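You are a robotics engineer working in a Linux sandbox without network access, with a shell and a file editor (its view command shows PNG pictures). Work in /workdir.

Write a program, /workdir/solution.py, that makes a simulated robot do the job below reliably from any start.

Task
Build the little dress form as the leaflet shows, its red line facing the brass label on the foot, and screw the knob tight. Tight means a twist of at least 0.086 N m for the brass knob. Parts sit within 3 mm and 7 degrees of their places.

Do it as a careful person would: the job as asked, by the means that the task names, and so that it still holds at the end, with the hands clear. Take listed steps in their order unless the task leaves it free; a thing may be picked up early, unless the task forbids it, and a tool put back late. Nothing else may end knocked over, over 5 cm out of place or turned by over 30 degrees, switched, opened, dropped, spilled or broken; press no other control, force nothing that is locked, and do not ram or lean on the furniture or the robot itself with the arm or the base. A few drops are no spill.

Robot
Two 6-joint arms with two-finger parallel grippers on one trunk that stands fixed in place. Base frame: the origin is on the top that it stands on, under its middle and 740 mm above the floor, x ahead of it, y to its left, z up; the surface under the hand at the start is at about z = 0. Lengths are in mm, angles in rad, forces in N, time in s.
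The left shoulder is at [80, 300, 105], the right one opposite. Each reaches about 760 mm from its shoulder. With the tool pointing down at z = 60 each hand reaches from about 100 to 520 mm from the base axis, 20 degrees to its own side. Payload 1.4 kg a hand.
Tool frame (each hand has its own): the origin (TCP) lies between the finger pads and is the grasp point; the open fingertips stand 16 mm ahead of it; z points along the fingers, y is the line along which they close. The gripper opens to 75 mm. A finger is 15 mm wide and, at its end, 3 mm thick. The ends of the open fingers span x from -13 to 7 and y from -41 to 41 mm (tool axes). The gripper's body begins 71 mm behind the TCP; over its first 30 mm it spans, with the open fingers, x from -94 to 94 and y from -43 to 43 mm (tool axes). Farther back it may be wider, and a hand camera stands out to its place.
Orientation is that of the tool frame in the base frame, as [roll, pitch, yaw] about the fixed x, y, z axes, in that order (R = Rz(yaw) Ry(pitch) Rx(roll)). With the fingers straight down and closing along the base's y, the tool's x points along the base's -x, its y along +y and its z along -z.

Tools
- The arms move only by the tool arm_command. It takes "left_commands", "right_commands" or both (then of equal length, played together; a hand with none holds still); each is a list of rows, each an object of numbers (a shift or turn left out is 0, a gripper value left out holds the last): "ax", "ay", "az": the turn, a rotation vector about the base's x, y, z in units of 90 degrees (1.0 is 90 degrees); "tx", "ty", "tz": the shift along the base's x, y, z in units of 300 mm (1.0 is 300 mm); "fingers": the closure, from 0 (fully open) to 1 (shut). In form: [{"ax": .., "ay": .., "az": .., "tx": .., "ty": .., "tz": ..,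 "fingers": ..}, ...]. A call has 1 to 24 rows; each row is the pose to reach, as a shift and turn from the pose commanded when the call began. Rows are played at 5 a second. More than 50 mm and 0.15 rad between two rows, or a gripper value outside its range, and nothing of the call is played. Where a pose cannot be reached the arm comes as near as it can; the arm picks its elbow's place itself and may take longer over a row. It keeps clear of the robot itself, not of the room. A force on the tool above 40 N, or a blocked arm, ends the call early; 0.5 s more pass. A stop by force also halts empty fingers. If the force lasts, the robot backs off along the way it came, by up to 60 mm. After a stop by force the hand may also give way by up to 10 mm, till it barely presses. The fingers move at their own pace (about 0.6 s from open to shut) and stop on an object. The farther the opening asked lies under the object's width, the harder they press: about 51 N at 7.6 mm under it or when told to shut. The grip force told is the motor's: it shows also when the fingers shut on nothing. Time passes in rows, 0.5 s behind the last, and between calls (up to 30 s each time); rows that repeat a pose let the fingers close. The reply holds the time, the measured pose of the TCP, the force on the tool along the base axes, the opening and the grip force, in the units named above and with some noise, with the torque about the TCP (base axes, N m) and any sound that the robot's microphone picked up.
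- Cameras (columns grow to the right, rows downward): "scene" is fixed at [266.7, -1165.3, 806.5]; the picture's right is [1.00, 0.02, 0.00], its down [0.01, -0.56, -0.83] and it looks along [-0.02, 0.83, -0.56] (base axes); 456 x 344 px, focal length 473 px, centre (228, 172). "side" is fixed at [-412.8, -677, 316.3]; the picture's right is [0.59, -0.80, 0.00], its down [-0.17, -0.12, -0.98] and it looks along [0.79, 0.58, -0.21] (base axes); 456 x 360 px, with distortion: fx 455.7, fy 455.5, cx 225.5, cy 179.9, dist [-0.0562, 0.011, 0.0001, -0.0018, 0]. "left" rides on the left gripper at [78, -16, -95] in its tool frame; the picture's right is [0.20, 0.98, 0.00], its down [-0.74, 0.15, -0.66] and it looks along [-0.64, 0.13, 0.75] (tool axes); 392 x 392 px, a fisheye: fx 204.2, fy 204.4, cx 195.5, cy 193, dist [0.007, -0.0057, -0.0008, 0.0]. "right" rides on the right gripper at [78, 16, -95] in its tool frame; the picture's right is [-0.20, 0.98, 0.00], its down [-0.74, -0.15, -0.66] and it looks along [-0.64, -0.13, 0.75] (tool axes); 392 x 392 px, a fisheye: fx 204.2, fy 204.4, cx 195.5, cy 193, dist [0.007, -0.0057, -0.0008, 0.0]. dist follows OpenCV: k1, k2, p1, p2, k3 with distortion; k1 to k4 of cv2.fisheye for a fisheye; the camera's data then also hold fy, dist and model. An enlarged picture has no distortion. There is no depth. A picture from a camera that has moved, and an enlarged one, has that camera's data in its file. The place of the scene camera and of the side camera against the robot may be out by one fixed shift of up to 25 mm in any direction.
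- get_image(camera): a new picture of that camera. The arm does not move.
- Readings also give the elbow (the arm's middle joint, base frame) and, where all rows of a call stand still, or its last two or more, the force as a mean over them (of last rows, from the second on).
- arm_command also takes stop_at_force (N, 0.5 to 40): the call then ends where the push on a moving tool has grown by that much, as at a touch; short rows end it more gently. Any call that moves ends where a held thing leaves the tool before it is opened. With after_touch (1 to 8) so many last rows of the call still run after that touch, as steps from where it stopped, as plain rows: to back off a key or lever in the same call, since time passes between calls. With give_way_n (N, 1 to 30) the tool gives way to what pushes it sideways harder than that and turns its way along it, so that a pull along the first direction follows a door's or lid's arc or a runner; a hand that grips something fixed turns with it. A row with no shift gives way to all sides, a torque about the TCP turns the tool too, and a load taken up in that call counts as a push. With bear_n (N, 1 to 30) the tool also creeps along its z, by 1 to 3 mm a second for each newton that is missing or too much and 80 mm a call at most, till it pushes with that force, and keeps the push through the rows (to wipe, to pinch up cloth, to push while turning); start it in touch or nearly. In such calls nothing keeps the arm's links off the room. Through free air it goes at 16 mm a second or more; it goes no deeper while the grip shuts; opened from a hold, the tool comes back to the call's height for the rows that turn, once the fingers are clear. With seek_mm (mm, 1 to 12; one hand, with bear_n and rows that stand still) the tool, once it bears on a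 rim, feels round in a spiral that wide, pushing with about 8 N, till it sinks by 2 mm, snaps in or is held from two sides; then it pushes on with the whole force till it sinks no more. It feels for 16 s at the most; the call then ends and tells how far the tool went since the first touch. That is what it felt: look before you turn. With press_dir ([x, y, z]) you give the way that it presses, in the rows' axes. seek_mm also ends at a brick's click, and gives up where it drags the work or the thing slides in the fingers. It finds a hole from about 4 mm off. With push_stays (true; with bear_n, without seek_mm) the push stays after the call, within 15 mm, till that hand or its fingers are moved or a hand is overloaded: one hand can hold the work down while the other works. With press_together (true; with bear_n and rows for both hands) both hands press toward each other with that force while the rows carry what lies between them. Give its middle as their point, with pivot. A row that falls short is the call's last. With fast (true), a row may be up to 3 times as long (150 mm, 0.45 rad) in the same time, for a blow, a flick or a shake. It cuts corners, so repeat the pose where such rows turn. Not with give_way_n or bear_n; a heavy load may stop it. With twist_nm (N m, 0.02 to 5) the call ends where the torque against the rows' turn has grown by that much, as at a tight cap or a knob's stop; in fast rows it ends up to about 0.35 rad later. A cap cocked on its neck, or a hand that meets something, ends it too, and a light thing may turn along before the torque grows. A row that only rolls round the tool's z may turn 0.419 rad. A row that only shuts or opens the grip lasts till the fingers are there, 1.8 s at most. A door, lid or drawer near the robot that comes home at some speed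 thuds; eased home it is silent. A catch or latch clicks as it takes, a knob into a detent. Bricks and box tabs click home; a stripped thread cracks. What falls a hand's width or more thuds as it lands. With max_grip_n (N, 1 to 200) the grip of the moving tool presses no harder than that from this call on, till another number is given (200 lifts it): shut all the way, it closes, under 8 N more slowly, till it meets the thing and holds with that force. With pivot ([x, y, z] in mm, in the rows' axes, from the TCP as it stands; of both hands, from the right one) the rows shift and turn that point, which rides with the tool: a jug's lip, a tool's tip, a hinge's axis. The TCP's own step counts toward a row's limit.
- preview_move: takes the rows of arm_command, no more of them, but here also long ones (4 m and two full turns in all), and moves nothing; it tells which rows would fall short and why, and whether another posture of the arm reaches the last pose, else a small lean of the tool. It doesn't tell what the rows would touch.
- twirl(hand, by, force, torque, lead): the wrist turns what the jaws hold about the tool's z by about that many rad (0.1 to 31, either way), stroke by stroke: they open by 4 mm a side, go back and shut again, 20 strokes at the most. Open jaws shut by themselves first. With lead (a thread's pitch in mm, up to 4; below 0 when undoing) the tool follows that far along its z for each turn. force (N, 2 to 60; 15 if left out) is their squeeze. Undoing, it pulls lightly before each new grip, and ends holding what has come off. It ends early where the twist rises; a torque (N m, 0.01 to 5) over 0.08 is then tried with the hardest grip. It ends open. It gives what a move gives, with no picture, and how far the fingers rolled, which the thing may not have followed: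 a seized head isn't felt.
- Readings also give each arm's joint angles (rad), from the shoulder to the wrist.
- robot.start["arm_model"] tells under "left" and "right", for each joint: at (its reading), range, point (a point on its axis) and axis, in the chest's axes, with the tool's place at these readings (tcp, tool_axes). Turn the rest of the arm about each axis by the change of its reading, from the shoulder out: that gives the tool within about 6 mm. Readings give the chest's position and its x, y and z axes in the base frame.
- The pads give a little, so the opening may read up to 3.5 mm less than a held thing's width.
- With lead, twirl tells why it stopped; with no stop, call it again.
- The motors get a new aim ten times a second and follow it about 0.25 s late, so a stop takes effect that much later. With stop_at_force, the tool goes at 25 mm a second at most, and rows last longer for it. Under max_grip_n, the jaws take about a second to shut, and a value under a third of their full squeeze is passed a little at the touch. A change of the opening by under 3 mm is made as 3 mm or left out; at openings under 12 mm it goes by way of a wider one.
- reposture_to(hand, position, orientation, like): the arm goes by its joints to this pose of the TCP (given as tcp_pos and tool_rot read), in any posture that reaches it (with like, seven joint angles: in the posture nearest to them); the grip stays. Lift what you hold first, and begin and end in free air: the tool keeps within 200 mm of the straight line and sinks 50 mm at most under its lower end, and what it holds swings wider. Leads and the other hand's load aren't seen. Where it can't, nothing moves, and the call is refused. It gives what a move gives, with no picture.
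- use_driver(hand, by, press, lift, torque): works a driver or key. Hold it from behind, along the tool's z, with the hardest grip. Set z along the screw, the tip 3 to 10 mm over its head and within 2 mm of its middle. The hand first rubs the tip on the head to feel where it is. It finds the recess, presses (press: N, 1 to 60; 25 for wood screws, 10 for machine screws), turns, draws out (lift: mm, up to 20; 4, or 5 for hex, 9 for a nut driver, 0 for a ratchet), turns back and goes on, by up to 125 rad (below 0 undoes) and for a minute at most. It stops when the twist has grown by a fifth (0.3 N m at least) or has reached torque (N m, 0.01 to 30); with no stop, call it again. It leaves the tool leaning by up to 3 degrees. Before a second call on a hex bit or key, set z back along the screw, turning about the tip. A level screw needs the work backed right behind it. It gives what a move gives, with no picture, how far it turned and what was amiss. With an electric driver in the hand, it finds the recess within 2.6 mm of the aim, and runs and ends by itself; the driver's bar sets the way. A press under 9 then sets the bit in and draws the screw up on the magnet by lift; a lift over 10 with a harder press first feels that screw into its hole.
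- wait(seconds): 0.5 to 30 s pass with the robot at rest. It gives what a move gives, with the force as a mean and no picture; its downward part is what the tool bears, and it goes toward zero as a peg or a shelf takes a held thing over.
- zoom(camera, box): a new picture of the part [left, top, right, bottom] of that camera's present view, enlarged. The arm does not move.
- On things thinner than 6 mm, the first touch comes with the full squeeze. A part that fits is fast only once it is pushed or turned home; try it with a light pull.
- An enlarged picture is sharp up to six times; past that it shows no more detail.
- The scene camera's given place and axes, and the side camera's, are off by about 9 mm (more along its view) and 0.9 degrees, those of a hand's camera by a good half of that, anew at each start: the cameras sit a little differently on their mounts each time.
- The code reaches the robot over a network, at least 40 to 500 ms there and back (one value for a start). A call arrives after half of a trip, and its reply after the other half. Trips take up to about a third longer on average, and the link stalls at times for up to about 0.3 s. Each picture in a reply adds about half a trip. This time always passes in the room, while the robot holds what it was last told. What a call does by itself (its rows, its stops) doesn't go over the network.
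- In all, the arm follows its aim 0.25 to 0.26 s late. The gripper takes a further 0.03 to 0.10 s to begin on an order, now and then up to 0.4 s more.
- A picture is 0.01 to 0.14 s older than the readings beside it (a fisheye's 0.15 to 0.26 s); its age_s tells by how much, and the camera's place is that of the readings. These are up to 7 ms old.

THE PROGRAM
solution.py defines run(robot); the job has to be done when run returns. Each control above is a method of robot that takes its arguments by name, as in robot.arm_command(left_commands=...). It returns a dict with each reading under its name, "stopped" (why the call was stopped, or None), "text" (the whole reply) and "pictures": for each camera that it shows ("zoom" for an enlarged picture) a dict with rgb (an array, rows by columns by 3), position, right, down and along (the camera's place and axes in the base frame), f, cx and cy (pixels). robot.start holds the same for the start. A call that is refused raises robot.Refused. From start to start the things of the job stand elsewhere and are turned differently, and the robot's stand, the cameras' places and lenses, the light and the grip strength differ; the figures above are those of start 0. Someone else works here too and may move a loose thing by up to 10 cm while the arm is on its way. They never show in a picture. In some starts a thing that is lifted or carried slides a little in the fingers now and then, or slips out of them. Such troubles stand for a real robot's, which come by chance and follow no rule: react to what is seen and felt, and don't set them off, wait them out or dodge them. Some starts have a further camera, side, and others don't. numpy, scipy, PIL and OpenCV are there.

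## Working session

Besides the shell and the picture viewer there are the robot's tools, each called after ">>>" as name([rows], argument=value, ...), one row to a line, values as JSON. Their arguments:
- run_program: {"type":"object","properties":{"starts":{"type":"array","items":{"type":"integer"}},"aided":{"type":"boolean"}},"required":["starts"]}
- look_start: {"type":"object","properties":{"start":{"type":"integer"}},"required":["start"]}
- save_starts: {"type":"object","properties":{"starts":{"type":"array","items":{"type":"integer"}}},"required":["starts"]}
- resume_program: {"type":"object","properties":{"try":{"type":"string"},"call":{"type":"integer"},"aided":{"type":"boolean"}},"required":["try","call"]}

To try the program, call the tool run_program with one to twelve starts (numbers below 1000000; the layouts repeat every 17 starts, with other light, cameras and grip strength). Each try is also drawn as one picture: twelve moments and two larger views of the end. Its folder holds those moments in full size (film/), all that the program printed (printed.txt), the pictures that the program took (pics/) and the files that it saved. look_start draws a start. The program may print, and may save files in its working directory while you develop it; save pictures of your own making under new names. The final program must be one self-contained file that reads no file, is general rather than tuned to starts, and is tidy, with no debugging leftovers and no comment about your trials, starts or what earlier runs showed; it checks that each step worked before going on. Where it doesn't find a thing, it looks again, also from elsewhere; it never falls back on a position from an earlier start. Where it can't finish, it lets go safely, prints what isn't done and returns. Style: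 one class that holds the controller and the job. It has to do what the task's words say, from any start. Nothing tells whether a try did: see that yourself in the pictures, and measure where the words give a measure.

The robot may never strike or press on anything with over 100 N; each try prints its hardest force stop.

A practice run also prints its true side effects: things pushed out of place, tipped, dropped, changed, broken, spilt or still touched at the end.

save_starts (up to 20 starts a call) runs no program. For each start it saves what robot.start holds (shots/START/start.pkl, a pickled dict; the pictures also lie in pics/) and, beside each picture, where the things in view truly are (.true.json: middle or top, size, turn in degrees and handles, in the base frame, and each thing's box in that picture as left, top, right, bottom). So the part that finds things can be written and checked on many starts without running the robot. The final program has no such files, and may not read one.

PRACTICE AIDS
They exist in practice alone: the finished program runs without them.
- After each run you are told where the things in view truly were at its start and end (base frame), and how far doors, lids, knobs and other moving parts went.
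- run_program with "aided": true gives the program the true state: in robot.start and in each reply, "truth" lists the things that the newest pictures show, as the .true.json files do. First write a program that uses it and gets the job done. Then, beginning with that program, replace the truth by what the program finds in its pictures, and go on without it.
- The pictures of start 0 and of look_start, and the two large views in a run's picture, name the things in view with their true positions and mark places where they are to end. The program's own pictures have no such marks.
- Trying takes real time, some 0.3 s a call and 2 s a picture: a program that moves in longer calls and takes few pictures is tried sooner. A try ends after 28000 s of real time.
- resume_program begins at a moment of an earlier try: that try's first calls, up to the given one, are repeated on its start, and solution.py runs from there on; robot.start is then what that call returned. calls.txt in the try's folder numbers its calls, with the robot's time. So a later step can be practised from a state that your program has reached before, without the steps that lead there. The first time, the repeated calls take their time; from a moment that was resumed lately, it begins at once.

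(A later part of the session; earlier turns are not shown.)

```bash
cd /workdir && wc -l src/*.py && cat src/a_head.py src/b_math.py src/c_shape.py
```

```text
   128 src/a_head.py
   162 src/b_math.py
   238 src/c_shape.py
   378 src/d_core.py
   306 src/e_plan.py
   233 src/f_find.py
   312 src/g_handle.py
   151 src/h_job.py
    10 src/z_run.py
  1918 total
"""Builds the little dress form on its iron foot and screws the brass knob tight.

The hand cameras match shape models of the parts to their pictures.  One Kalman filter holds the
poses of all parts together with the errors of both arms, so every look also calibrates the arm.
Lengths are in mm, angles in rad, and poses are 4 x 4 matrices.  A part's own frame has its origin
in the middle of its underside, z up, x along its length, and its front toward -y.
"""
from types import SimpleNamespace as Record

import cv2
import numpy as np
from scipy.ndimage import median_filter
from scipy.spatial import ConvexHull
from scipy.spatial.transform import Rotation

DEG = np.pi / 180
DOWN = np.array([0, 0, -1])

# ---------------------------------------------------------------- the robot

SIDES = {'left': 1, 'right': -1}
JOINT_ZERO = np.array([0, 0, 90, 90, 90, 0]) * DEG
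JOINT_LOW = np.array([-2.583, -1.536, 0.035, -1.536, 0.035, -2.059])
JOINT_HIGH = np.array([3.019, 2.059, 3.054, 1.536, 3.107, 2.059])
JOINT_POINTS = np.array([[60, 300, 64], [80, 300, 105], [80, 300, 369], [325, 300, 429], [325, 300, 355],
                         [325, 300, 319.7]])
JOINT_AXES = np.array([[0, 0, -1], [0, 1, 0], [0, 1, 0], [0, 1, 0], [1, 0, 0], [0, 0, 1]])
TOOL_POINT = np.array([281, 300, 188.7])
JOINT_LAG = np.array([7.5, 18, 11, 10, 9.5, 9.5]) * 1e-3  # how far friction keeps a joint behind its aim
JOINT_PLAY = np.array([3, 0.5, 0, 0, 1, 1]) * 1e-3  # how far a link stays behind its motor
CAMERA_MOUNT = {'left': (78, -16, -94.8, -0.5997, -0.4879, 1.3036),
                'right': (78, 16, -94.8, -0.5154, -0.6325, 1.6898)}
# Balls (x, y, z, radius) that fill the left arm's links in their zero posture, the hand and a finger.
LINK_BALLS = [[(60, 300, 35, 46), (70, 300, 100, 46)], [(80, 300, z, 36) for z in (155, 205, 255, 310, 369)],
              [(105, 300, 405, 38)] + [(x, 300, 429, 35) for x in (150, 195, 240, 285)],
              [(325, 300, 429, 40), (350, 300, 390, 40), (365, 300, 355, 38)], [(325, 300, 345, 36)]]
HAND_BALLS = ([(85, -18, -106, 21), (5, -4, -114, 12), (30, -9, -112, 12), (55, -13, -110, 12), (-44, 0, -108, 34),
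               (-44, 0, -140, 34), (-80, 0, -98, 24)] + [(x, y, -74, 18) for x in (-80, -45, -10) for y in (-30, 0, 30)])
FINGER_BALLS = [(2, 2, 13.5, 3.5), (-4, 2, 13.5, 3.5), (0, 4, 3, 5.5), (-12, 4, 2, 5.5), (-1, 7, -12, 8),
                (-22, 7, -10, 8), (-3, 10, -30, 11), (-22, 10, -28, 11), (-42, 10, -30, 11), (-7, 14, -52, 15),
                (-35, 14, -52, 15), (-62, 14, -52, 15), (-85, 14, -56, 15)]
BODY_BALLS = np.array([(70, y, 100, 56) for y in (-300, 300)] + [(64, y, 21, 48) for y in (-375, -300, -225, 225, 300, 375)]
                      + [(26 - 0.39 * z, 0, z, 38) for z in range(0, 600, 40)] + [(-20, 0, 20, 60)])
PARKED = np.array([-0.75, -0.45, 1.35, 0.95, 1.57, 0])
FISHEYE_RIM = 222
OPEN_GAP = 75.0

# What is estimated of each arm: where it lies in the filter's state, its expected value and its spread.
OFFSETS, STAND, SAG, MOUNT, WOBBLE = slice(0, 6), slice(6, 12), slice(12, 15), slice(15, 21), slice(21, 27)
ARM_MEAN = np.r_[0, 0.008, [0] * 8, -0.019, 0, 1.7e-5, 2.3e-5, 4.5e-5, [0] * 12]
ARM_SPREAD = np.r_[0.008, 0.008, 0.01, 0.055, 0.04, 0.04, 25, 12, 12, 0.003, 0.005, 0.001, [1.5e-5] * 3,
                   3, 3.5, 6, [0.006] * 3, [0.55] * 3, [0.002] * 3]

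# ---------------------------------------------------------------- the parts

# Colours as (brightness, red - blue, green - others) in log units against the table's colour:
# the mean, then the lower triangle of the root of the covariance.
PAINTS = {
    'table': (0.15, 0.01, 0.00, 0.204, 0.002, 0.052, 0.000, 0.000, 0.025),
    'cream': (-0.02, 0.45, 0.05, 0.310, 0.010, 0.071, 0.003, 0.005, 0.027),
    'wood': (-0.14, 0.70, 0.05, 0.333, -0.004, 0.085, 0.007, 0.015, 0.034),
    'brown': (-0.64, 0.55, -0.04, 0.350, 0.034, 0.163, 0.005, 0.005, 0.028),
    'yellow': (0.01, 1.12, 0.31, 0.269, -0.142, 0.254, -0.068, 0.105, 0.036),
    'green': (-0.32, 0.10, 0.38, 0.269, 0.043, 0.079, -0.085, -0.067, 0.072),
    'blue': (-0.34, -0.46, -0.11, 0.255, 0.114, 0.164, 0.001, 0.004, 0.027),
    'purple': (-0.27, -0.02, -0.38, 0.265, 0.046, 0.076, 0.065, 0.061, 0.072),
    'red': (-0.75, 1.07, -0.38, 0.313, -0.051, 0.202, 0.036, -0.097, 0.066),
    'black': (-0.69, 0.22, -0.01, 0.441, 0.025, 0.074, 0.005, 0.004, 0.028),
    'brass': (-0.55, 1.09, 0.26, 0.301, -0.060, 0.304, -0.029, 0.083, 0.051),
    'steel': (-0.32, 0.17, 0.00, 0.532, 0.000, 0.111, 0.001, 0.001, 0.027),
    'label': (-0.06, 1.18, 0.28, 0.202, -0.032, 0.119, -0.009, 0.037, 0.031),
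    'hole': (-1.43, 0.84, -0.09, 0.548, -0.085, 0.187, 0.026, 0.007, 0.174),
    'felt': (-0.43, 0.59, -0.25, 0.418, -0.029, 0.194, 0.039, -0.104, 0.043),
    'iron': (-0.66, 0.14, -0.01, 0.273, 0.033, 0.101, 0.000, 0.000, 0.026),
}
PAINT = {name: number for number, name in enumerate(PAINTS)}
PAINT_MEAN = np.array([p[:3] for p in PAINTS.values()], np.float32)
PAINT_WHITEN = np.linalg.inv([[[p[3], 0, 0], [p[4], p[5], 0], p[6:]] for p in PAINTS.values()]).astype(np.float32)
OPPONENT = np.array([[1 / 3, 1 / 3, 1 / 3], [1, 0, -1], [-0.5, 1, -0.5]], np.float32)

# Outlines at several heights: (z, half length, half depth, y of the middle), or (z, radius).
SECTIONS = {
    'seat': ('blue', [(0, 40.1, 27.1, 1), (10, 41.95, 28.65, 1.5), (20.1, 42.75, 29.2, 1.9), (26, 42.85, 29.3, 1.95)]),
    'hip': ('green', [(0, 42.7, 29.15, 2), (11, 41.5, 28.6, 1.75), (22.1, 38.85, 27.2, 1.25), (28, 37.3, 26.3, 1)]),
    'waist': ('black', [(0, 37.15, 26.1, 1), (10, 33.7, 24.25, 0.55), (20.1, 30.5, 22.2, 0.2), (26, 29.7, 21.7, 0)]),
    'midriff': ('yellow', [(0, 29.4, 21.45, 0), (10, 30.2, 22.25, -0.4), (20.1, 32.1, 24.05, -0.7), (26, 33, 25.1, -1)]),
    'bust': ('purple', [(0, 33.15, 25.05, -1), (12, 35.6, 28.25, -2.45), (24.1, 38, 29.1, -2.8), (30, 38.75, 27.85, -2)]),
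}
SHOULDER = [(0, 38.6, 27.6, -2), (9, 41.4, 25.35, -0.25), (17, 43.2, 22.35, 0.9), (23, 39, 19.7, 0.8),
            (28, 28.7, 17.2, 0.5), (31, 17.1, 15.8, 0)]
ORDER = ['foot', 'ring', 'sleeve', 'plate', 'seat', 'hip', 'waist', 'midriff', 'bust', 'shoulder', 'neck', 'disc',
         'knob']
HEIGHT = dict(zip(ORDER, [20, 18, 36, 13, 26, 28, 26, 26, 30, 31, 18, 10, 28]))

SHAPE_SPREAD = np.array([0.04, 0.04, 0.04, 0.002, 0.002, 0.002])  # what the models' own errors add to a fit
SIZE_SPREAD = 0.15  # by how much a part may look too large or too small, which misjudges its distance
FINGER = [(-62, 46, 13, -40), (-20, 23, 8, -17), (0, 13, 4, -7), (16, 6, 1.5, -1)]  # z, half width and thickness, x
ROUND = ('ring', 'sleeve', 'neck', 'disc', 'knob')
KEYED = ORDER[3:10]
PEG = {name: 'foot' if i < 3 else below if i < 9 else 'shoulder' for i, (below, name) in enumerate(zip(ORDER, ORDER[1:]))}
PEG_TIP = {'foot': 83, 'shoulder': 70.5, **{name: HEIGHT[name] + 9.05 for name in ORDER[3:9]}}
# How a part is gripped by its sides: the height and the y of the pads' middle, and the width there.
GRIP = {'ring': (12.5, 0, 54), 'sleeve': (25, 0, 32), 'plate': (11.5, 0, 54), 'seat': (15, 1.9, 58.6),
        'hip': (13, 1.9, 58), 'waist': (12.5, 0.9, 51.5), 'midriff': (16, -1, 50), 'bust': (16, -2.7, 58.2),
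        'shoulder': (12, -1.5, 54), 'neck': (12, 0, 29), 'disc': (11, 0, 31), 'knob': (10.5, 0, 21.6)}
# By how many degrees a part may have tipped over in a fall; the ring and the sleeve are alike at both ends.
TIPS = {'foot': [], 'ring': [90], 'sleeve': [90], 'shoulder': [110], 'neck': [95, 180], 'disc': [90, 180], 'knob': [90],
        **{name: [90, 157, 180] for name in ORDER[3:9]}}
# What marks a part from above: its paint, at which height, the radius within it and the radius beyond it.
MARKS = {'foot': ('iron', 18, 48, 70), 'ring': ('felt', 14, 22, 35), 'sleeve': ('brown', 22, 13, 30),
         'plate': ('brown', 12, 26, 47), 'seat': ('blue', 26, 27, 55), 'hip': ('green', 28, 25, 55),
         'waist': ('black', 26, 21, 50), 'midriff': ('yellow', 26, 24, 46), 'bust': ('purple', 30, 27, 54),
         'shoulder': ('cream', 18, 23, 52), 'neck': ('cream', 11, 12, 23), 'disc': ('brown', 7, 13, 22),
         'knob': ('brass', 11, 8, 21)}
CELL = 3
CELLS = np.stack(np.meshgrid(np.arange(-30, 780, CELL), np.arange(-750, 750, CELL), indexing='ij'), -1)
# The left hand's poses for looking over the table: x, y, and the yaw and tilt in degrees.
SURVEY = [(380, 340, 15, 30), (260, 290, 45, 30), (260, 390, 75, 30), (300, 340, 75, 40), (300, 140, 30, 20),
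          (140, 40, -45, 30), (340, 40, -90, 40), (260, 290, -60, 30)]
HOVER = 40  # how far above a part the hand stops to look at it
ARRIVAL = np.array([26, 21, 16, 12])  # how far above its peg's tip a carried part stops, if the arm reaches that high
ENTERED = 4.2  # how far a part sinks below its peg's tip only if it is on it; the arm yields by less
FELT_GAP = 48.4  # the felt ring would be squashed by a firm grip
KNOB_GAP = 40  # how far the jaws open between two strokes round the knob
TWIST = 0.1  # N m beyond the joints' friction that end a stroke: over tight, and too little to turn the foot
OFF_PLACE, OFF_LINE = 3, 7 * DEG  # how far a part may end shifted and turned
IN_JAWS = np.array([1.2, 1.2, 1.2, 0.03, 0.03, 0.03])  # how far a part may shift as the jaws close on it
ON_STACK = np.array([2, 2, 0.3, 0.012, 0.012, 0.05])  # how far a push may shift a part within the stack's play

# ---------------------------------------------------------------- poses and kinematics

def unit(v):
    return v / (np.linalg.norm(v, axis=-1, keepdims=True) + 1e-12)


def skew(v):
    return np.cross(np.eye(3), v[..., None, :])


def pose(step):
    """The pose for (..., 6) values: a shift and a rotation vector."""
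    step = np.asarray(step, float)
    angle = np.linalg.norm(step[..., 3:], axis=-1)[..., None, None]
    k = skew(unit(step[..., 3:]))
    result = np.zeros(step.shape[:-1] + (4, 4))
    result[..., :3, :3] = np.eye(3) + np.sin(angle) * k + (1 - np.cos(angle)) * k @ k
    result[..., :3, 3] = step[..., :3]
    result[..., 3, 3] = 1
    return result


def step_of(frame):
    """The reverse of pose()."""
    turn = Rotation.from_matrix(frame[..., :3, :3].reshape(-1, 3, 3)).as_rotvec()
    return np.concatenate([frame[..., :3, 3], turn.reshape(frame.shape[:-2] + (3,))], -1)


def at(x=0.0, y=0.0, z=0.0, roll=0.0, pitch=0.0, yaw=0.0):
    """A pose from a shift and a rotation vector, whose parts may be arrays."""
    return pose(np.stack(np.broadcast_arrays(x, y, z, roll, pitch, yaw), -1))


inverse = np.linalg.inv


def carry(frame, points):
    return points @ np.swapaxes(frame[..., :3, :3], -1, -2) + frame[..., None, :3, 3]


def adjoint(frame):
    rot = frame[:3, :3]
    return np.block([[rot, skew(frame[:3, 3]) @ rot], [np.zeros((3, 3)), rot]])


def yaw_of(frame):
    return np.arctan2(frame[..., 1, 0], frame[..., 0, 0])


def tilt_of(frame):
    return np.arccos(np.clip(frame[..., 2, 2], -1, 1))


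def wrapped(angle):
    return (angle + np.pi) % (2 * np.pi) - np.pi


def pointing(yaw, tilt):
    """The tool with its jaws level, pointing down and tilted toward the direction yaw."""
    return at(yaw=yaw) @ at(pitch=np.pi - tilt)


def withdrawn(tool, way, axially):
    """A tool's pose moved straight up, or else back along its fingers."""
    return tool @ at(z=-way) if axially else at(z=way) @ tool


def link_frames(hand, angles):
    """How each of the six links is moved from its zero posture, and lastly the tool's pose."""
    side = SIDES[hand]
    points, axes = JOINT_POINTS * [1, side, 1], JOINT_AXES * [side, 1, side]
    turns = (angles - JOINT_ZERO)[..., None] * axes
    frames = pose(np.concatenate([points + 0 * turns, turns], -1)) @ at(*-points.T)
    for i in range(1, 6):
        frames[..., i, :, :] = frames[..., i - 1, :, :] @ frames[..., i, :, :]
    return np.concatenate([frames, frames[..., 5:, :, :] @ at(*TOOL_POINT * [1, side, 1], pitch=np.pi)], -3)


def tool_at(hand, angles):
    return link_frames(hand, angles)[..., 6, :, :]


def angles_for(hand, tool):
    """Joint angles for tool poses; nan where the arm is too short."""
    side = SIDES[hand]
    rot = tool[..., :3, :3] * [-1, 1, -1]
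    wrist = tool[..., :3, 3] + rot @ [44, 0, 166.3] - [60, 300 * side, 105]
    bearing = np.arctan2(wrist[..., 1], wrist[..., 0])
    rot = at(yaw=-bearing)[..., :3, :3] @ rot
    pitch = np.arctan2(rot[..., 0, 2], rot[..., 2, 2])
    out = np.hypot(wrist[..., 0], wrist[..., 1]) - 20 + 74 * np.sin(pitch)
    up = wrist[..., 2] + 74 * np.cos(pitch)
    upper, fore = 264, np.hypot(245, 60)
    cosine = (out ** 2 + up ** 2 - upper ** 2 - fore ** 2) / (2 * upper * fore)
    bend = np.arccos(np.where(abs(cosine) < 1, cosine, np.nan))
    shoulder = np.arctan2(out, up) - np.arctan2(fore * np.sin(bend), upper + fore * np.cos(bend))
    elbow = bend + np.arctan2(60, 245)
    return np.stack([-side * bearing, shoulder, elbow, wrapped(pitch + np.pi - shoulder - elbow),
                     np.pi / 2 - side * np.arcsin(np.clip(rot[..., 1, 2], -1, 1)),
                     side * np.arctan2(rot[..., 1, 0], rot[..., 1, 1])], -1)


def room_in_joints(angles):
    """How far the joints are from their ends, and the elbow from being stretched."""
    room = np.minimum(angles - JOINT_LOW, JOINT_HIGH - angles).min(-1)
    return np.nan_to_num(np.minimum(room, 0.3 * (angles[..., 2] - 0.3)), nan=-9)


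def bent_by(errors, angles):
    """What offsets and gravity add to the joint angles."""
    pitch = np.cumsum(angles[..., 1:4], -1)
    reach = np.stack([264 * np.sin(pitch[..., 0]), 252 * np.sin(pitch[..., 1] - 0.24), 130 * np.sin(pitch[..., 2])], -1)
    sag = errors[..., SAG] * np.cumsum(reach[..., ::-1], -1)[..., ::-1]
    return errors[..., OFFSETS] + sag @ np.eye(6)[1:4]


def stand_of(hand, errors):
    foot = at(*JOINT_POINTS[0] * [1, SIDES[hand], 1])
    return foot @ pose(errors[..., STAND]) @ inverse(foot)


def true_tool(hand, angles, errors):
    return stand_of(hand, errors) @ tool_at(hand, angles + bent_by(errors, angles)) @ pose(errors[..., WOBBLE])


def true_mount(hand, errors):
    return pose(CAMERA_MOUNT[hand]) @ pose(errors[..., MOUNT])


def hand_balls(hand, gap):
    """The balls that fill a hand, in its tool's frame."""
    finger = np.array(FINGER_BALLS) + [0, gap / 2, 0, 0]
    return np.vstack([np.array(HAND_BALLS) * [1, SIDES[hand], 1, 1], finger, finger * [1, -1, 1, 1]])


def arm_balls(hand, angles, gap, load=()):
    """The balls that fill an arm and its load: their middles and radii, from the base outward."""
    groups = [np.array(balls) * [1, SIDES[hand], 1, 1] for balls in LINK_BALLS]
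    groups.append(np.vstack([hand_balls(hand, gap), *load]))
    frames = link_frames(hand, angles)
    return (np.concatenate([carry(frames[..., i, :, :], balls[:, :3]) for i, balls in zip((0, 1, 2, 3, 4, 6), groups)], -2),
            np.concatenate(groups)[:, 3])


def ball_gaps(first, first_radii, second, second_radii):
    """The least distance between two sets of balls."""
    square = ((first ** 2).sum(-1)[..., None] + (second ** 2).sum(-1)[..., None, :]
              - 2 * first @ np.swapaxes(second, -1, -2))
    return (np.sqrt(square.clip(0)) - first_radii[:, None] - second_radii).min((-2, -1))



def runs_of(flags):
    """The first index of each run of true flags, and the one after its last."""
    return np.flatnonzero(np.diff(np.r_[0, flags, 0])).reshape(-1, 2)


def on_table(frame, shift, turn):
    """The spread, in its own axes, of a part that may be shifted and turned on the table."""
    up = np.abs(frame[2, :3])
    return np.r_[0.05 + shift * np.sqrt(1 - up.clip(max=1) ** 2), 0.001 + turn * up]

# ---------------------------------------------------------------- shape models

def oval(power=2.0, count=40):
    """Unit outline of a superellipse; its last and first points lie either side of the front."""
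    t = (np.arange(count) + 0.5) * 2 * np.pi / count - np.pi / 2
    c = np.c_[np.cos(t), np.sin(t)]
    return c / ((np.abs(c) ** power).sum(1) ** (1 / power))[:, None]


def oblong(bevel_x=1e-3, bevel_y=1e-3):
    """Unit outline of a rectangle with cut corners."""
    x, y = 1 - bevel_x, 1 - bevel_y
    return np.array([[x, -1], [1, -y], [1, y], [x, 1], [-x, 1], [-1, y], [-1, -y], [-x, -1]])


def loft(rings, paints, outline, creases=(), stripe=None):
    """A nearly convex solid through the rings, with one paint for each band from bottom to top."""
    rings = np.array([list(r) + [r[1], 0, 0][len(r) - 2:] for r in rings], float)
    ends = rings[[0, -1]] * [1, 1e-3, 1e-3, 1, 1]
    z, a, b, y, x = np.vstack([ends[0], rings, ends[1]]).T[:, :, None]
    grid = np.stack([x + a * outline[:, 0], y + b * outline[:, 1], z + 0 * outline[:, 0]], -1)
    rows, count = grid.shape[:2]
    paints = [paints] * (rows - 1) if isinstance(paints, str) else paints
    paint = np.repeat([[PAINT[p]] for p in paints], count, axis=1)
    if stripe:
        grid[1:stripe + 1, [0, -1], 0] = 2, -2
        paint[1:stripe, -1] = PAINT['red']
    after = np.roll(grid, -1, 1)
    normals = np.cross(after[:-1] - grid[1:], after[1:] - grid[:-1]).reshape(-1, 3)
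    index = np.arange(rows * count).reshape(rows, count)
    around = np.stack([index[1:-1], np.roll(index, -1, 1)[1:-1], index[:-2], index[1:-1]], -1).reshape(-1, 4)
    upward = np.stack([index[:-1], index[1:], np.roll(index, 1, 1)[:-1], index[:-1]], -1).reshape(-1, 4)
    edges = np.vstack([around, upward])
    points, paint = grid.reshape(-1, 3), paint.ravel()
    marked = paint[edges[:, 2]] != paint[edges[:, 3]]
    marked[:len(around)] |= np.isin(around[:, 0] // count - 1, creases)
    planes = ConvexHull(points).equations
    middle = (points.min(0) + points.max(0)) / 2
    return Record(points=points, normals=unit(normals), areas=np.linalg.norm(normals, axis=1) / 2, paints=paint,
                  centres=((grid[:-1] + grid[1:] + after[:-1] + after[1:]) / 4).reshape(-1, 3),
                  ends=edges[:, :2], faces=edges[:, 2:], marked=marked, middle=middle,
                  half=points.max(0) - middle,
                  planes=planes[np.unique(np.round(planes * [12, 12, 12, 1]), axis=0, return_index=True)[1]],
                  radius=np.linalg.norm(points - middle, axis=1).max())


def part_shapes():
    """The solids that make up each part."""
    def tenon(z):
        return loft([(z, 10.95, 5.95), (z + 8.5, 10.95, 5.95), (z + 9.05, 10.35, 5.35)], 'wood', oblong(0.06, 0.1))

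    def bored(hole, rings, paint, crease=True):
        return loft([(0, hole)] + rings + [(rings[-1][0], hole)], ['hole'] + [paint] * (len(rings) + 1) + ['hole'],
                    oval(2, 32), [len(rings)] if crease else [])

    shapes = {name: [loft(rings, [paint, 'cream', 'cream', paint, paint], oval(2.39), stripe=4), tenon(rings[-1][0])]
              for name, (paint, rings) in SECTIONS.items()}
    shapes['foot'] = [loft([(0.3, 59.7), (15.5, 59.7), (16.4, 58.7), (19.5, 54.3)], 'iron', oval(2, 64)),
                      loft([(19.5, 4.82), (82.4, 4.82), (83, 4.2)], 'steel', oblong(0.1, 0.1)),
                      loft([(20.5, 22.4, 5.83, -41.65), (20.6, 22.4, 5.83, -41.65)], 'label', oblong())]
    shapes['ring'] = [bored(7.3, [(0, 24), (3.8, 26.85), (12.4, 27), (18, 23.1)], 'felt')]
    shapes['sleeve'] = [loft([(0, 15.95), (4.9, 15.95), (8, 13.55)], 'brown', oval(2, 32)),
                        loft([(8, 13.55), (14, 15.9), (19, 16), (24, 15.4), (28, 13.55)], 'brown', oval(2, 32)),
                        loft([(28, 13.55), (30.9, 15.95), (36, 16), (36, 7.35)], ['brown'] * 4 + ['hole'],
                             oval(2, 32), [2])]
    shapes['plate'] = [loft([(0, 39.95, 26.95), (13, 39.95, 26.95)], 'brown', oval(2.39), [1]), tenon(13)]
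    shapes['shoulder'] = [loft(SHOULDER, 'cream', oval(2.38), stripe=6),
                          loft([(31, 2.76), (69.9, 2.76), (70.5, 2.16)], 'steel', oval(2, 12))]
    shapes['stud'] = shapes['shoulder'][1:]
    shapes['neck'] = [bored(3.3, [(0, 14.85), (6, 13.8), (12, 13.2), (18, 13.1)], 'cream')]
    shapes['disc'] = [bored(3.25, [(0, 15.15), (8.5, 15.5), (9.9, 14.4)], 'brown', False)]
    shapes['knob'] = [loft([(0, 3.15), (0, 10.8), (15.5, 10.8), (16.8, 9.5)], ['hole'] + ['brass'] * 4, oval(2, 24)),
                      loft([(16.8, 2.9), (20.3, 7.1), (23, 7.2), (28, 2)], 'brass', oval(2, 16))]
    return shapes


def resting_poses(name, solids, tip):
    """A part's poses over the origin of the table when it is tipped by so many degrees, turned every way."""
    frame = at(roll=tip * DEG) @ at(z=-0.45 * HEIGHT[name])
    lowest = carry(frame, np.vstack([np.zeros(3)] + [solid.points for solid in solids]))[:, 2].min()
    yaws = np.arange(0, 1 if name in ROUND and tip % 180 == 0 else 360, 30) * DEG
    return at(z=-lowest, yaw=yaws) @ frame


def on_edge(name, frame):
    """Whether a section lies on its side, so that its rim may overhang the fingers' way from above."""
    return name in KEYED and abs(frame[2, 2]) < 0.7


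def opening(width):
    """How far the jaws open to take something of that width."""
    return np.minimum(OPEN_GAP, width + 22)


def corner_distance(first, second):
    """The distance from a square corner, given those from its two faces; negative inside."""
    return np.hypot(first.clip(0), second.clip(0)) + np.maximum(first, second).clip(max=0)


def distance_to(solid, points):
    """Roughly how far points (in its own frame) are from a solid."""
    offset, radius = np.abs(points - solid.middle), solid.half[:2].min()
    aside = np.linalg.norm((offset[..., :2] - solid.half[:2] + radius).clip(0), axis=-1) - radius
    return corner_distance(aside, offset[..., 2] - solid.half[2])


def filling(solid):
    """Balls that fill a solid."""
    lines = [np.linspace(-h, h, int(h / 9) + 1 + (h > 2)) for h in (solid.half - 8).clip(0)]
    points = solid.middle + np.stack(np.meshgrid(*lines), -1).reshape(-1, 3)
    return np.c_[points, np.full(len(points), 9)]


def hides(solid, eye, points, grow=-0.35):
    """Which of the points lie behind the solid, seen from the eye (all in its own frame)."""
    ray = points - eye
    t = np.clip(ray @ (solid.middle - eye) / (ray * ray).sum(1), 0, 1)
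    near = np.linalg.norm(eye + t[:, None] * ray - solid.middle, axis=1) < solid.radius + max(grow, 0)
    hidden = np.zeros(len(points), bool)
    if near.any():
        slope = ray[near] @ solid.planes[:, :3].T
        cut = (grow - solid.planes[:, 3] - solid.planes[:, :3] @ eye) / np.where(slope == 0, 1e-9, slope)
        hidden[near] = np.where(slope < 0, cut, 0).max(1) < np.where(slope >= 0, cut, 1).min(1).clip(max=1)
    return hidden


def edge_samples(solid, eye, spacing):
    """Points on the outline and the marked lines as seen from the eye, about `spacing` rad apart."""
    facing = (solid.normals * unit(eye - solid.centres)).sum(1)[solid.faces]
    rim = (facing[:, 0] > 0) != (facing[:, 1] > 0)
    chosen = np.flatnonzero(rim | (solid.marked & (facing.min(1) > 0.12)))
    a, b = solid.points[solid.ends[chosen, 0]], solid.points[solid.ends[chosen, 1]]
    run = np.r_[0, np.cumsum(np.linalg.norm(unit(a - eye) - unit(b - eye), axis=1))]
    stops = np.arange(spacing / 2, run[-1], spacing)
    k = np.searchsorted(run, stops) - 1
    share = ((stops - run[k]) / (run[k + 1] - run[k]))[:, None]
    edge = chosen[k]
    faces = np.where((facing[edge, 0] > 0)[:, None], solid.faces[edge], solid.faces[edge, ::-1])
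    along = unit(b - a)[k]
    across = solid.centres[faces[:, 1]] - solid.centres[faces[:, 0]]
    across -= along * (across * along).sum(1, keepdims=True)
    return dict(point=a[k] + share * (b - a)[k], along=along,
                outward=unit(np.where(rim[edge, None], solid.normals[faces].sum(1), across)),
                inner=solid.paints[faces[:, 0]], outer=np.where(rim[edge], -1, solid.paints[faces[:, 1]]))


# ---------------------------------------------------------------- pictures

def log_colour(rgb):
    return np.log(cv2.GaussianBlur(rgb.astype(np.float32), (0, 0), 0.6) + 8) @ OPPONENT.T


def as_picture(data, table):
    """A hand camera's picture with its lens, its colours against the table's, and how blown out they are."""
    blown = ((data['rgb'].max(-1) - 232.0) / 18).clip(0, 1)
    return Record(rgb=data['rgb'], colour=np.dstack([log_colour(data['rgb']) - table, blown]).astype(np.float32),
                  focal=np.array([data['f'], data.get('fy', data['f'])]),
                  centre=np.array([data['cx'], data['cy']]) - 0.5, size=np.array(data['rgb'].shape[1::-1]),
                  lens=[*data['dist'][::-1], 1] if data.get('model') == 'fisheye' else None)


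def project(picture, points):
    """Pixels of points given in the camera's frame."""
    if picture.lens is None:
        return points[..., :2] / np.maximum(points[..., 2:], 1) * picture.focal + picture.centre
    r = np.linalg.norm(points[..., :2], axis=-1, keepdims=True) + 1e-9
    t = np.arctan2(r, points[..., 2:])
    return points[..., :2] * t * np.polyval(picture.lens, t * t) / r * picture.focal + picture.centre


def rays(picture, pixels):
    xy = (pixels - picture.centre) / picture.focal
    if picture.lens is None:
        return unit(np.c_[xy, np.ones(len(xy))])
    r = t = np.linalg.norm(xy, axis=1) + 1e-9
    for _ in range(4):
        t = r / np.polyval(picture.lens, t * t)
    return np.c_[xy * (np.sin(t) / r)[:, None], np.cos(t)]


def shows(picture, pixels, border=3):
    inside = ((pixels > border) & (pixels < picture.size - 1 - border)).all(-1)
    if picture.lens is not None:
        inside &= np.linalg.norm(pixels - picture.centre, axis=-1) < FISHEYE_RIM - border
    return inside


def sample(image, pixels):
    flat = pixels.reshape(len(pixels), -1, 2).astype(np.float32)
    found = cv2.remap(image, flat, None, cv2.INTER_LINEAR, borderMode=cv2.BORDER_REPLICATE)
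    return found.reshape(pixels.shape[:-1] + image.shape[2:])


def from_above(picture, camera, layers, height):
    """The layers of a picture, drawn on the table's cells as if all they show were at that height."""
    pixels = project(picture, carry(inverse(camera), np.dstack([CELLS, np.full(CELLS.shape[:2], height)])))
    return np.moveaxis(sample(layers, pixels) * shows(picture, pixels)[..., None], -1, 0).astype(np.float32)


def ring_mean(cells, inner, outer):
    steps = np.arange(-(outer // CELL), outer // CELL + 1) * CELL
    radius = np.hypot(*np.meshgrid(steps, steps))
    ring = (radius >= inner) & (radius <= outer)
    return cv2.filter2D(cells, -1, ring / ring.sum())


def misfit(colour, paint):
    """Squared distance of (n, m, 3) colours from one paint, or from n paints."""
    off = colour[..., :3] - PAINT_MEAN[paint][..., None, :]
    off[..., 0] = np.maximum(off[..., 0], 0.35 * off[..., 0] - 0.4)  # shadows may be deep
    off[..., 1:] *= 1 - colour[..., 3:] * (off[..., 1:2] < 0)  # glare bleaches a warm tint
    return ((off @ np.swapaxes(PAINT_WHITEN[paint], -1, -2)) ** 2).sum(-1)


def likeness(colour, paint, limit=9):
    return 1 / (1 + (misfit(colour, paint) / limit) ** 3)


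def find_edges(picture, edges, reach):
    """The likeliest edges along each normal: their offsets in pixels and their scores."""
    gap = 3 if picture.lens is None else 2
    steps = np.arange(-reach - gap - 1, reach + gap + 2)
    side = edges.normal[:, None, ::-1] * [1, -1]
    line = edges.pixel[:, None] + steps[:, None] * edges.normal[:, None]
    colour = sum(sample(picture.colour, line + s * side) for s in (-1.2, 0, 1.2)) / 3
    first = likeness(colour, edges.inner)
    second = np.where((edges.outer < 0)[:, None], 1 - 0.7 * first, likeness(colour, edges.outer))
    light = np.exp(colour[..., :1] * 0.5)
    tone = np.concatenate([light * 2, colour[..., 1:3] * light * [1.2, 1.6]], -1)
    slope = np.linalg.norm(tone[:, 2:] - tone[:, :-2], axis=-1)[:, gap - 1:1 - gap]
    left, mid, right = slope[:, :-2], slope[:, 1:-1], slope[:, 2:]
    score = (mid > left) * (mid >= right) * mid ** 2 / (mid ** 2 + 0.08 ** 2) * (mid > 0.03)
    score *= first[:, 1:-2 * gap - 1] * second[:, 2 * gap + 1:-1] * shows(picture, line[:, gap + 1:-gap - 1], gap + 1)
    offset = steps[gap + 1:-gap - 1] + 0.5 * (left - right) / np.minimum(left - 2 * mid + right, -1e-6)
    best = np.argsort(-score, axis=1)[:, :4]
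    return np.take_along_axis(offset, best, 1), np.take_along_axis(score, best, 1)
```

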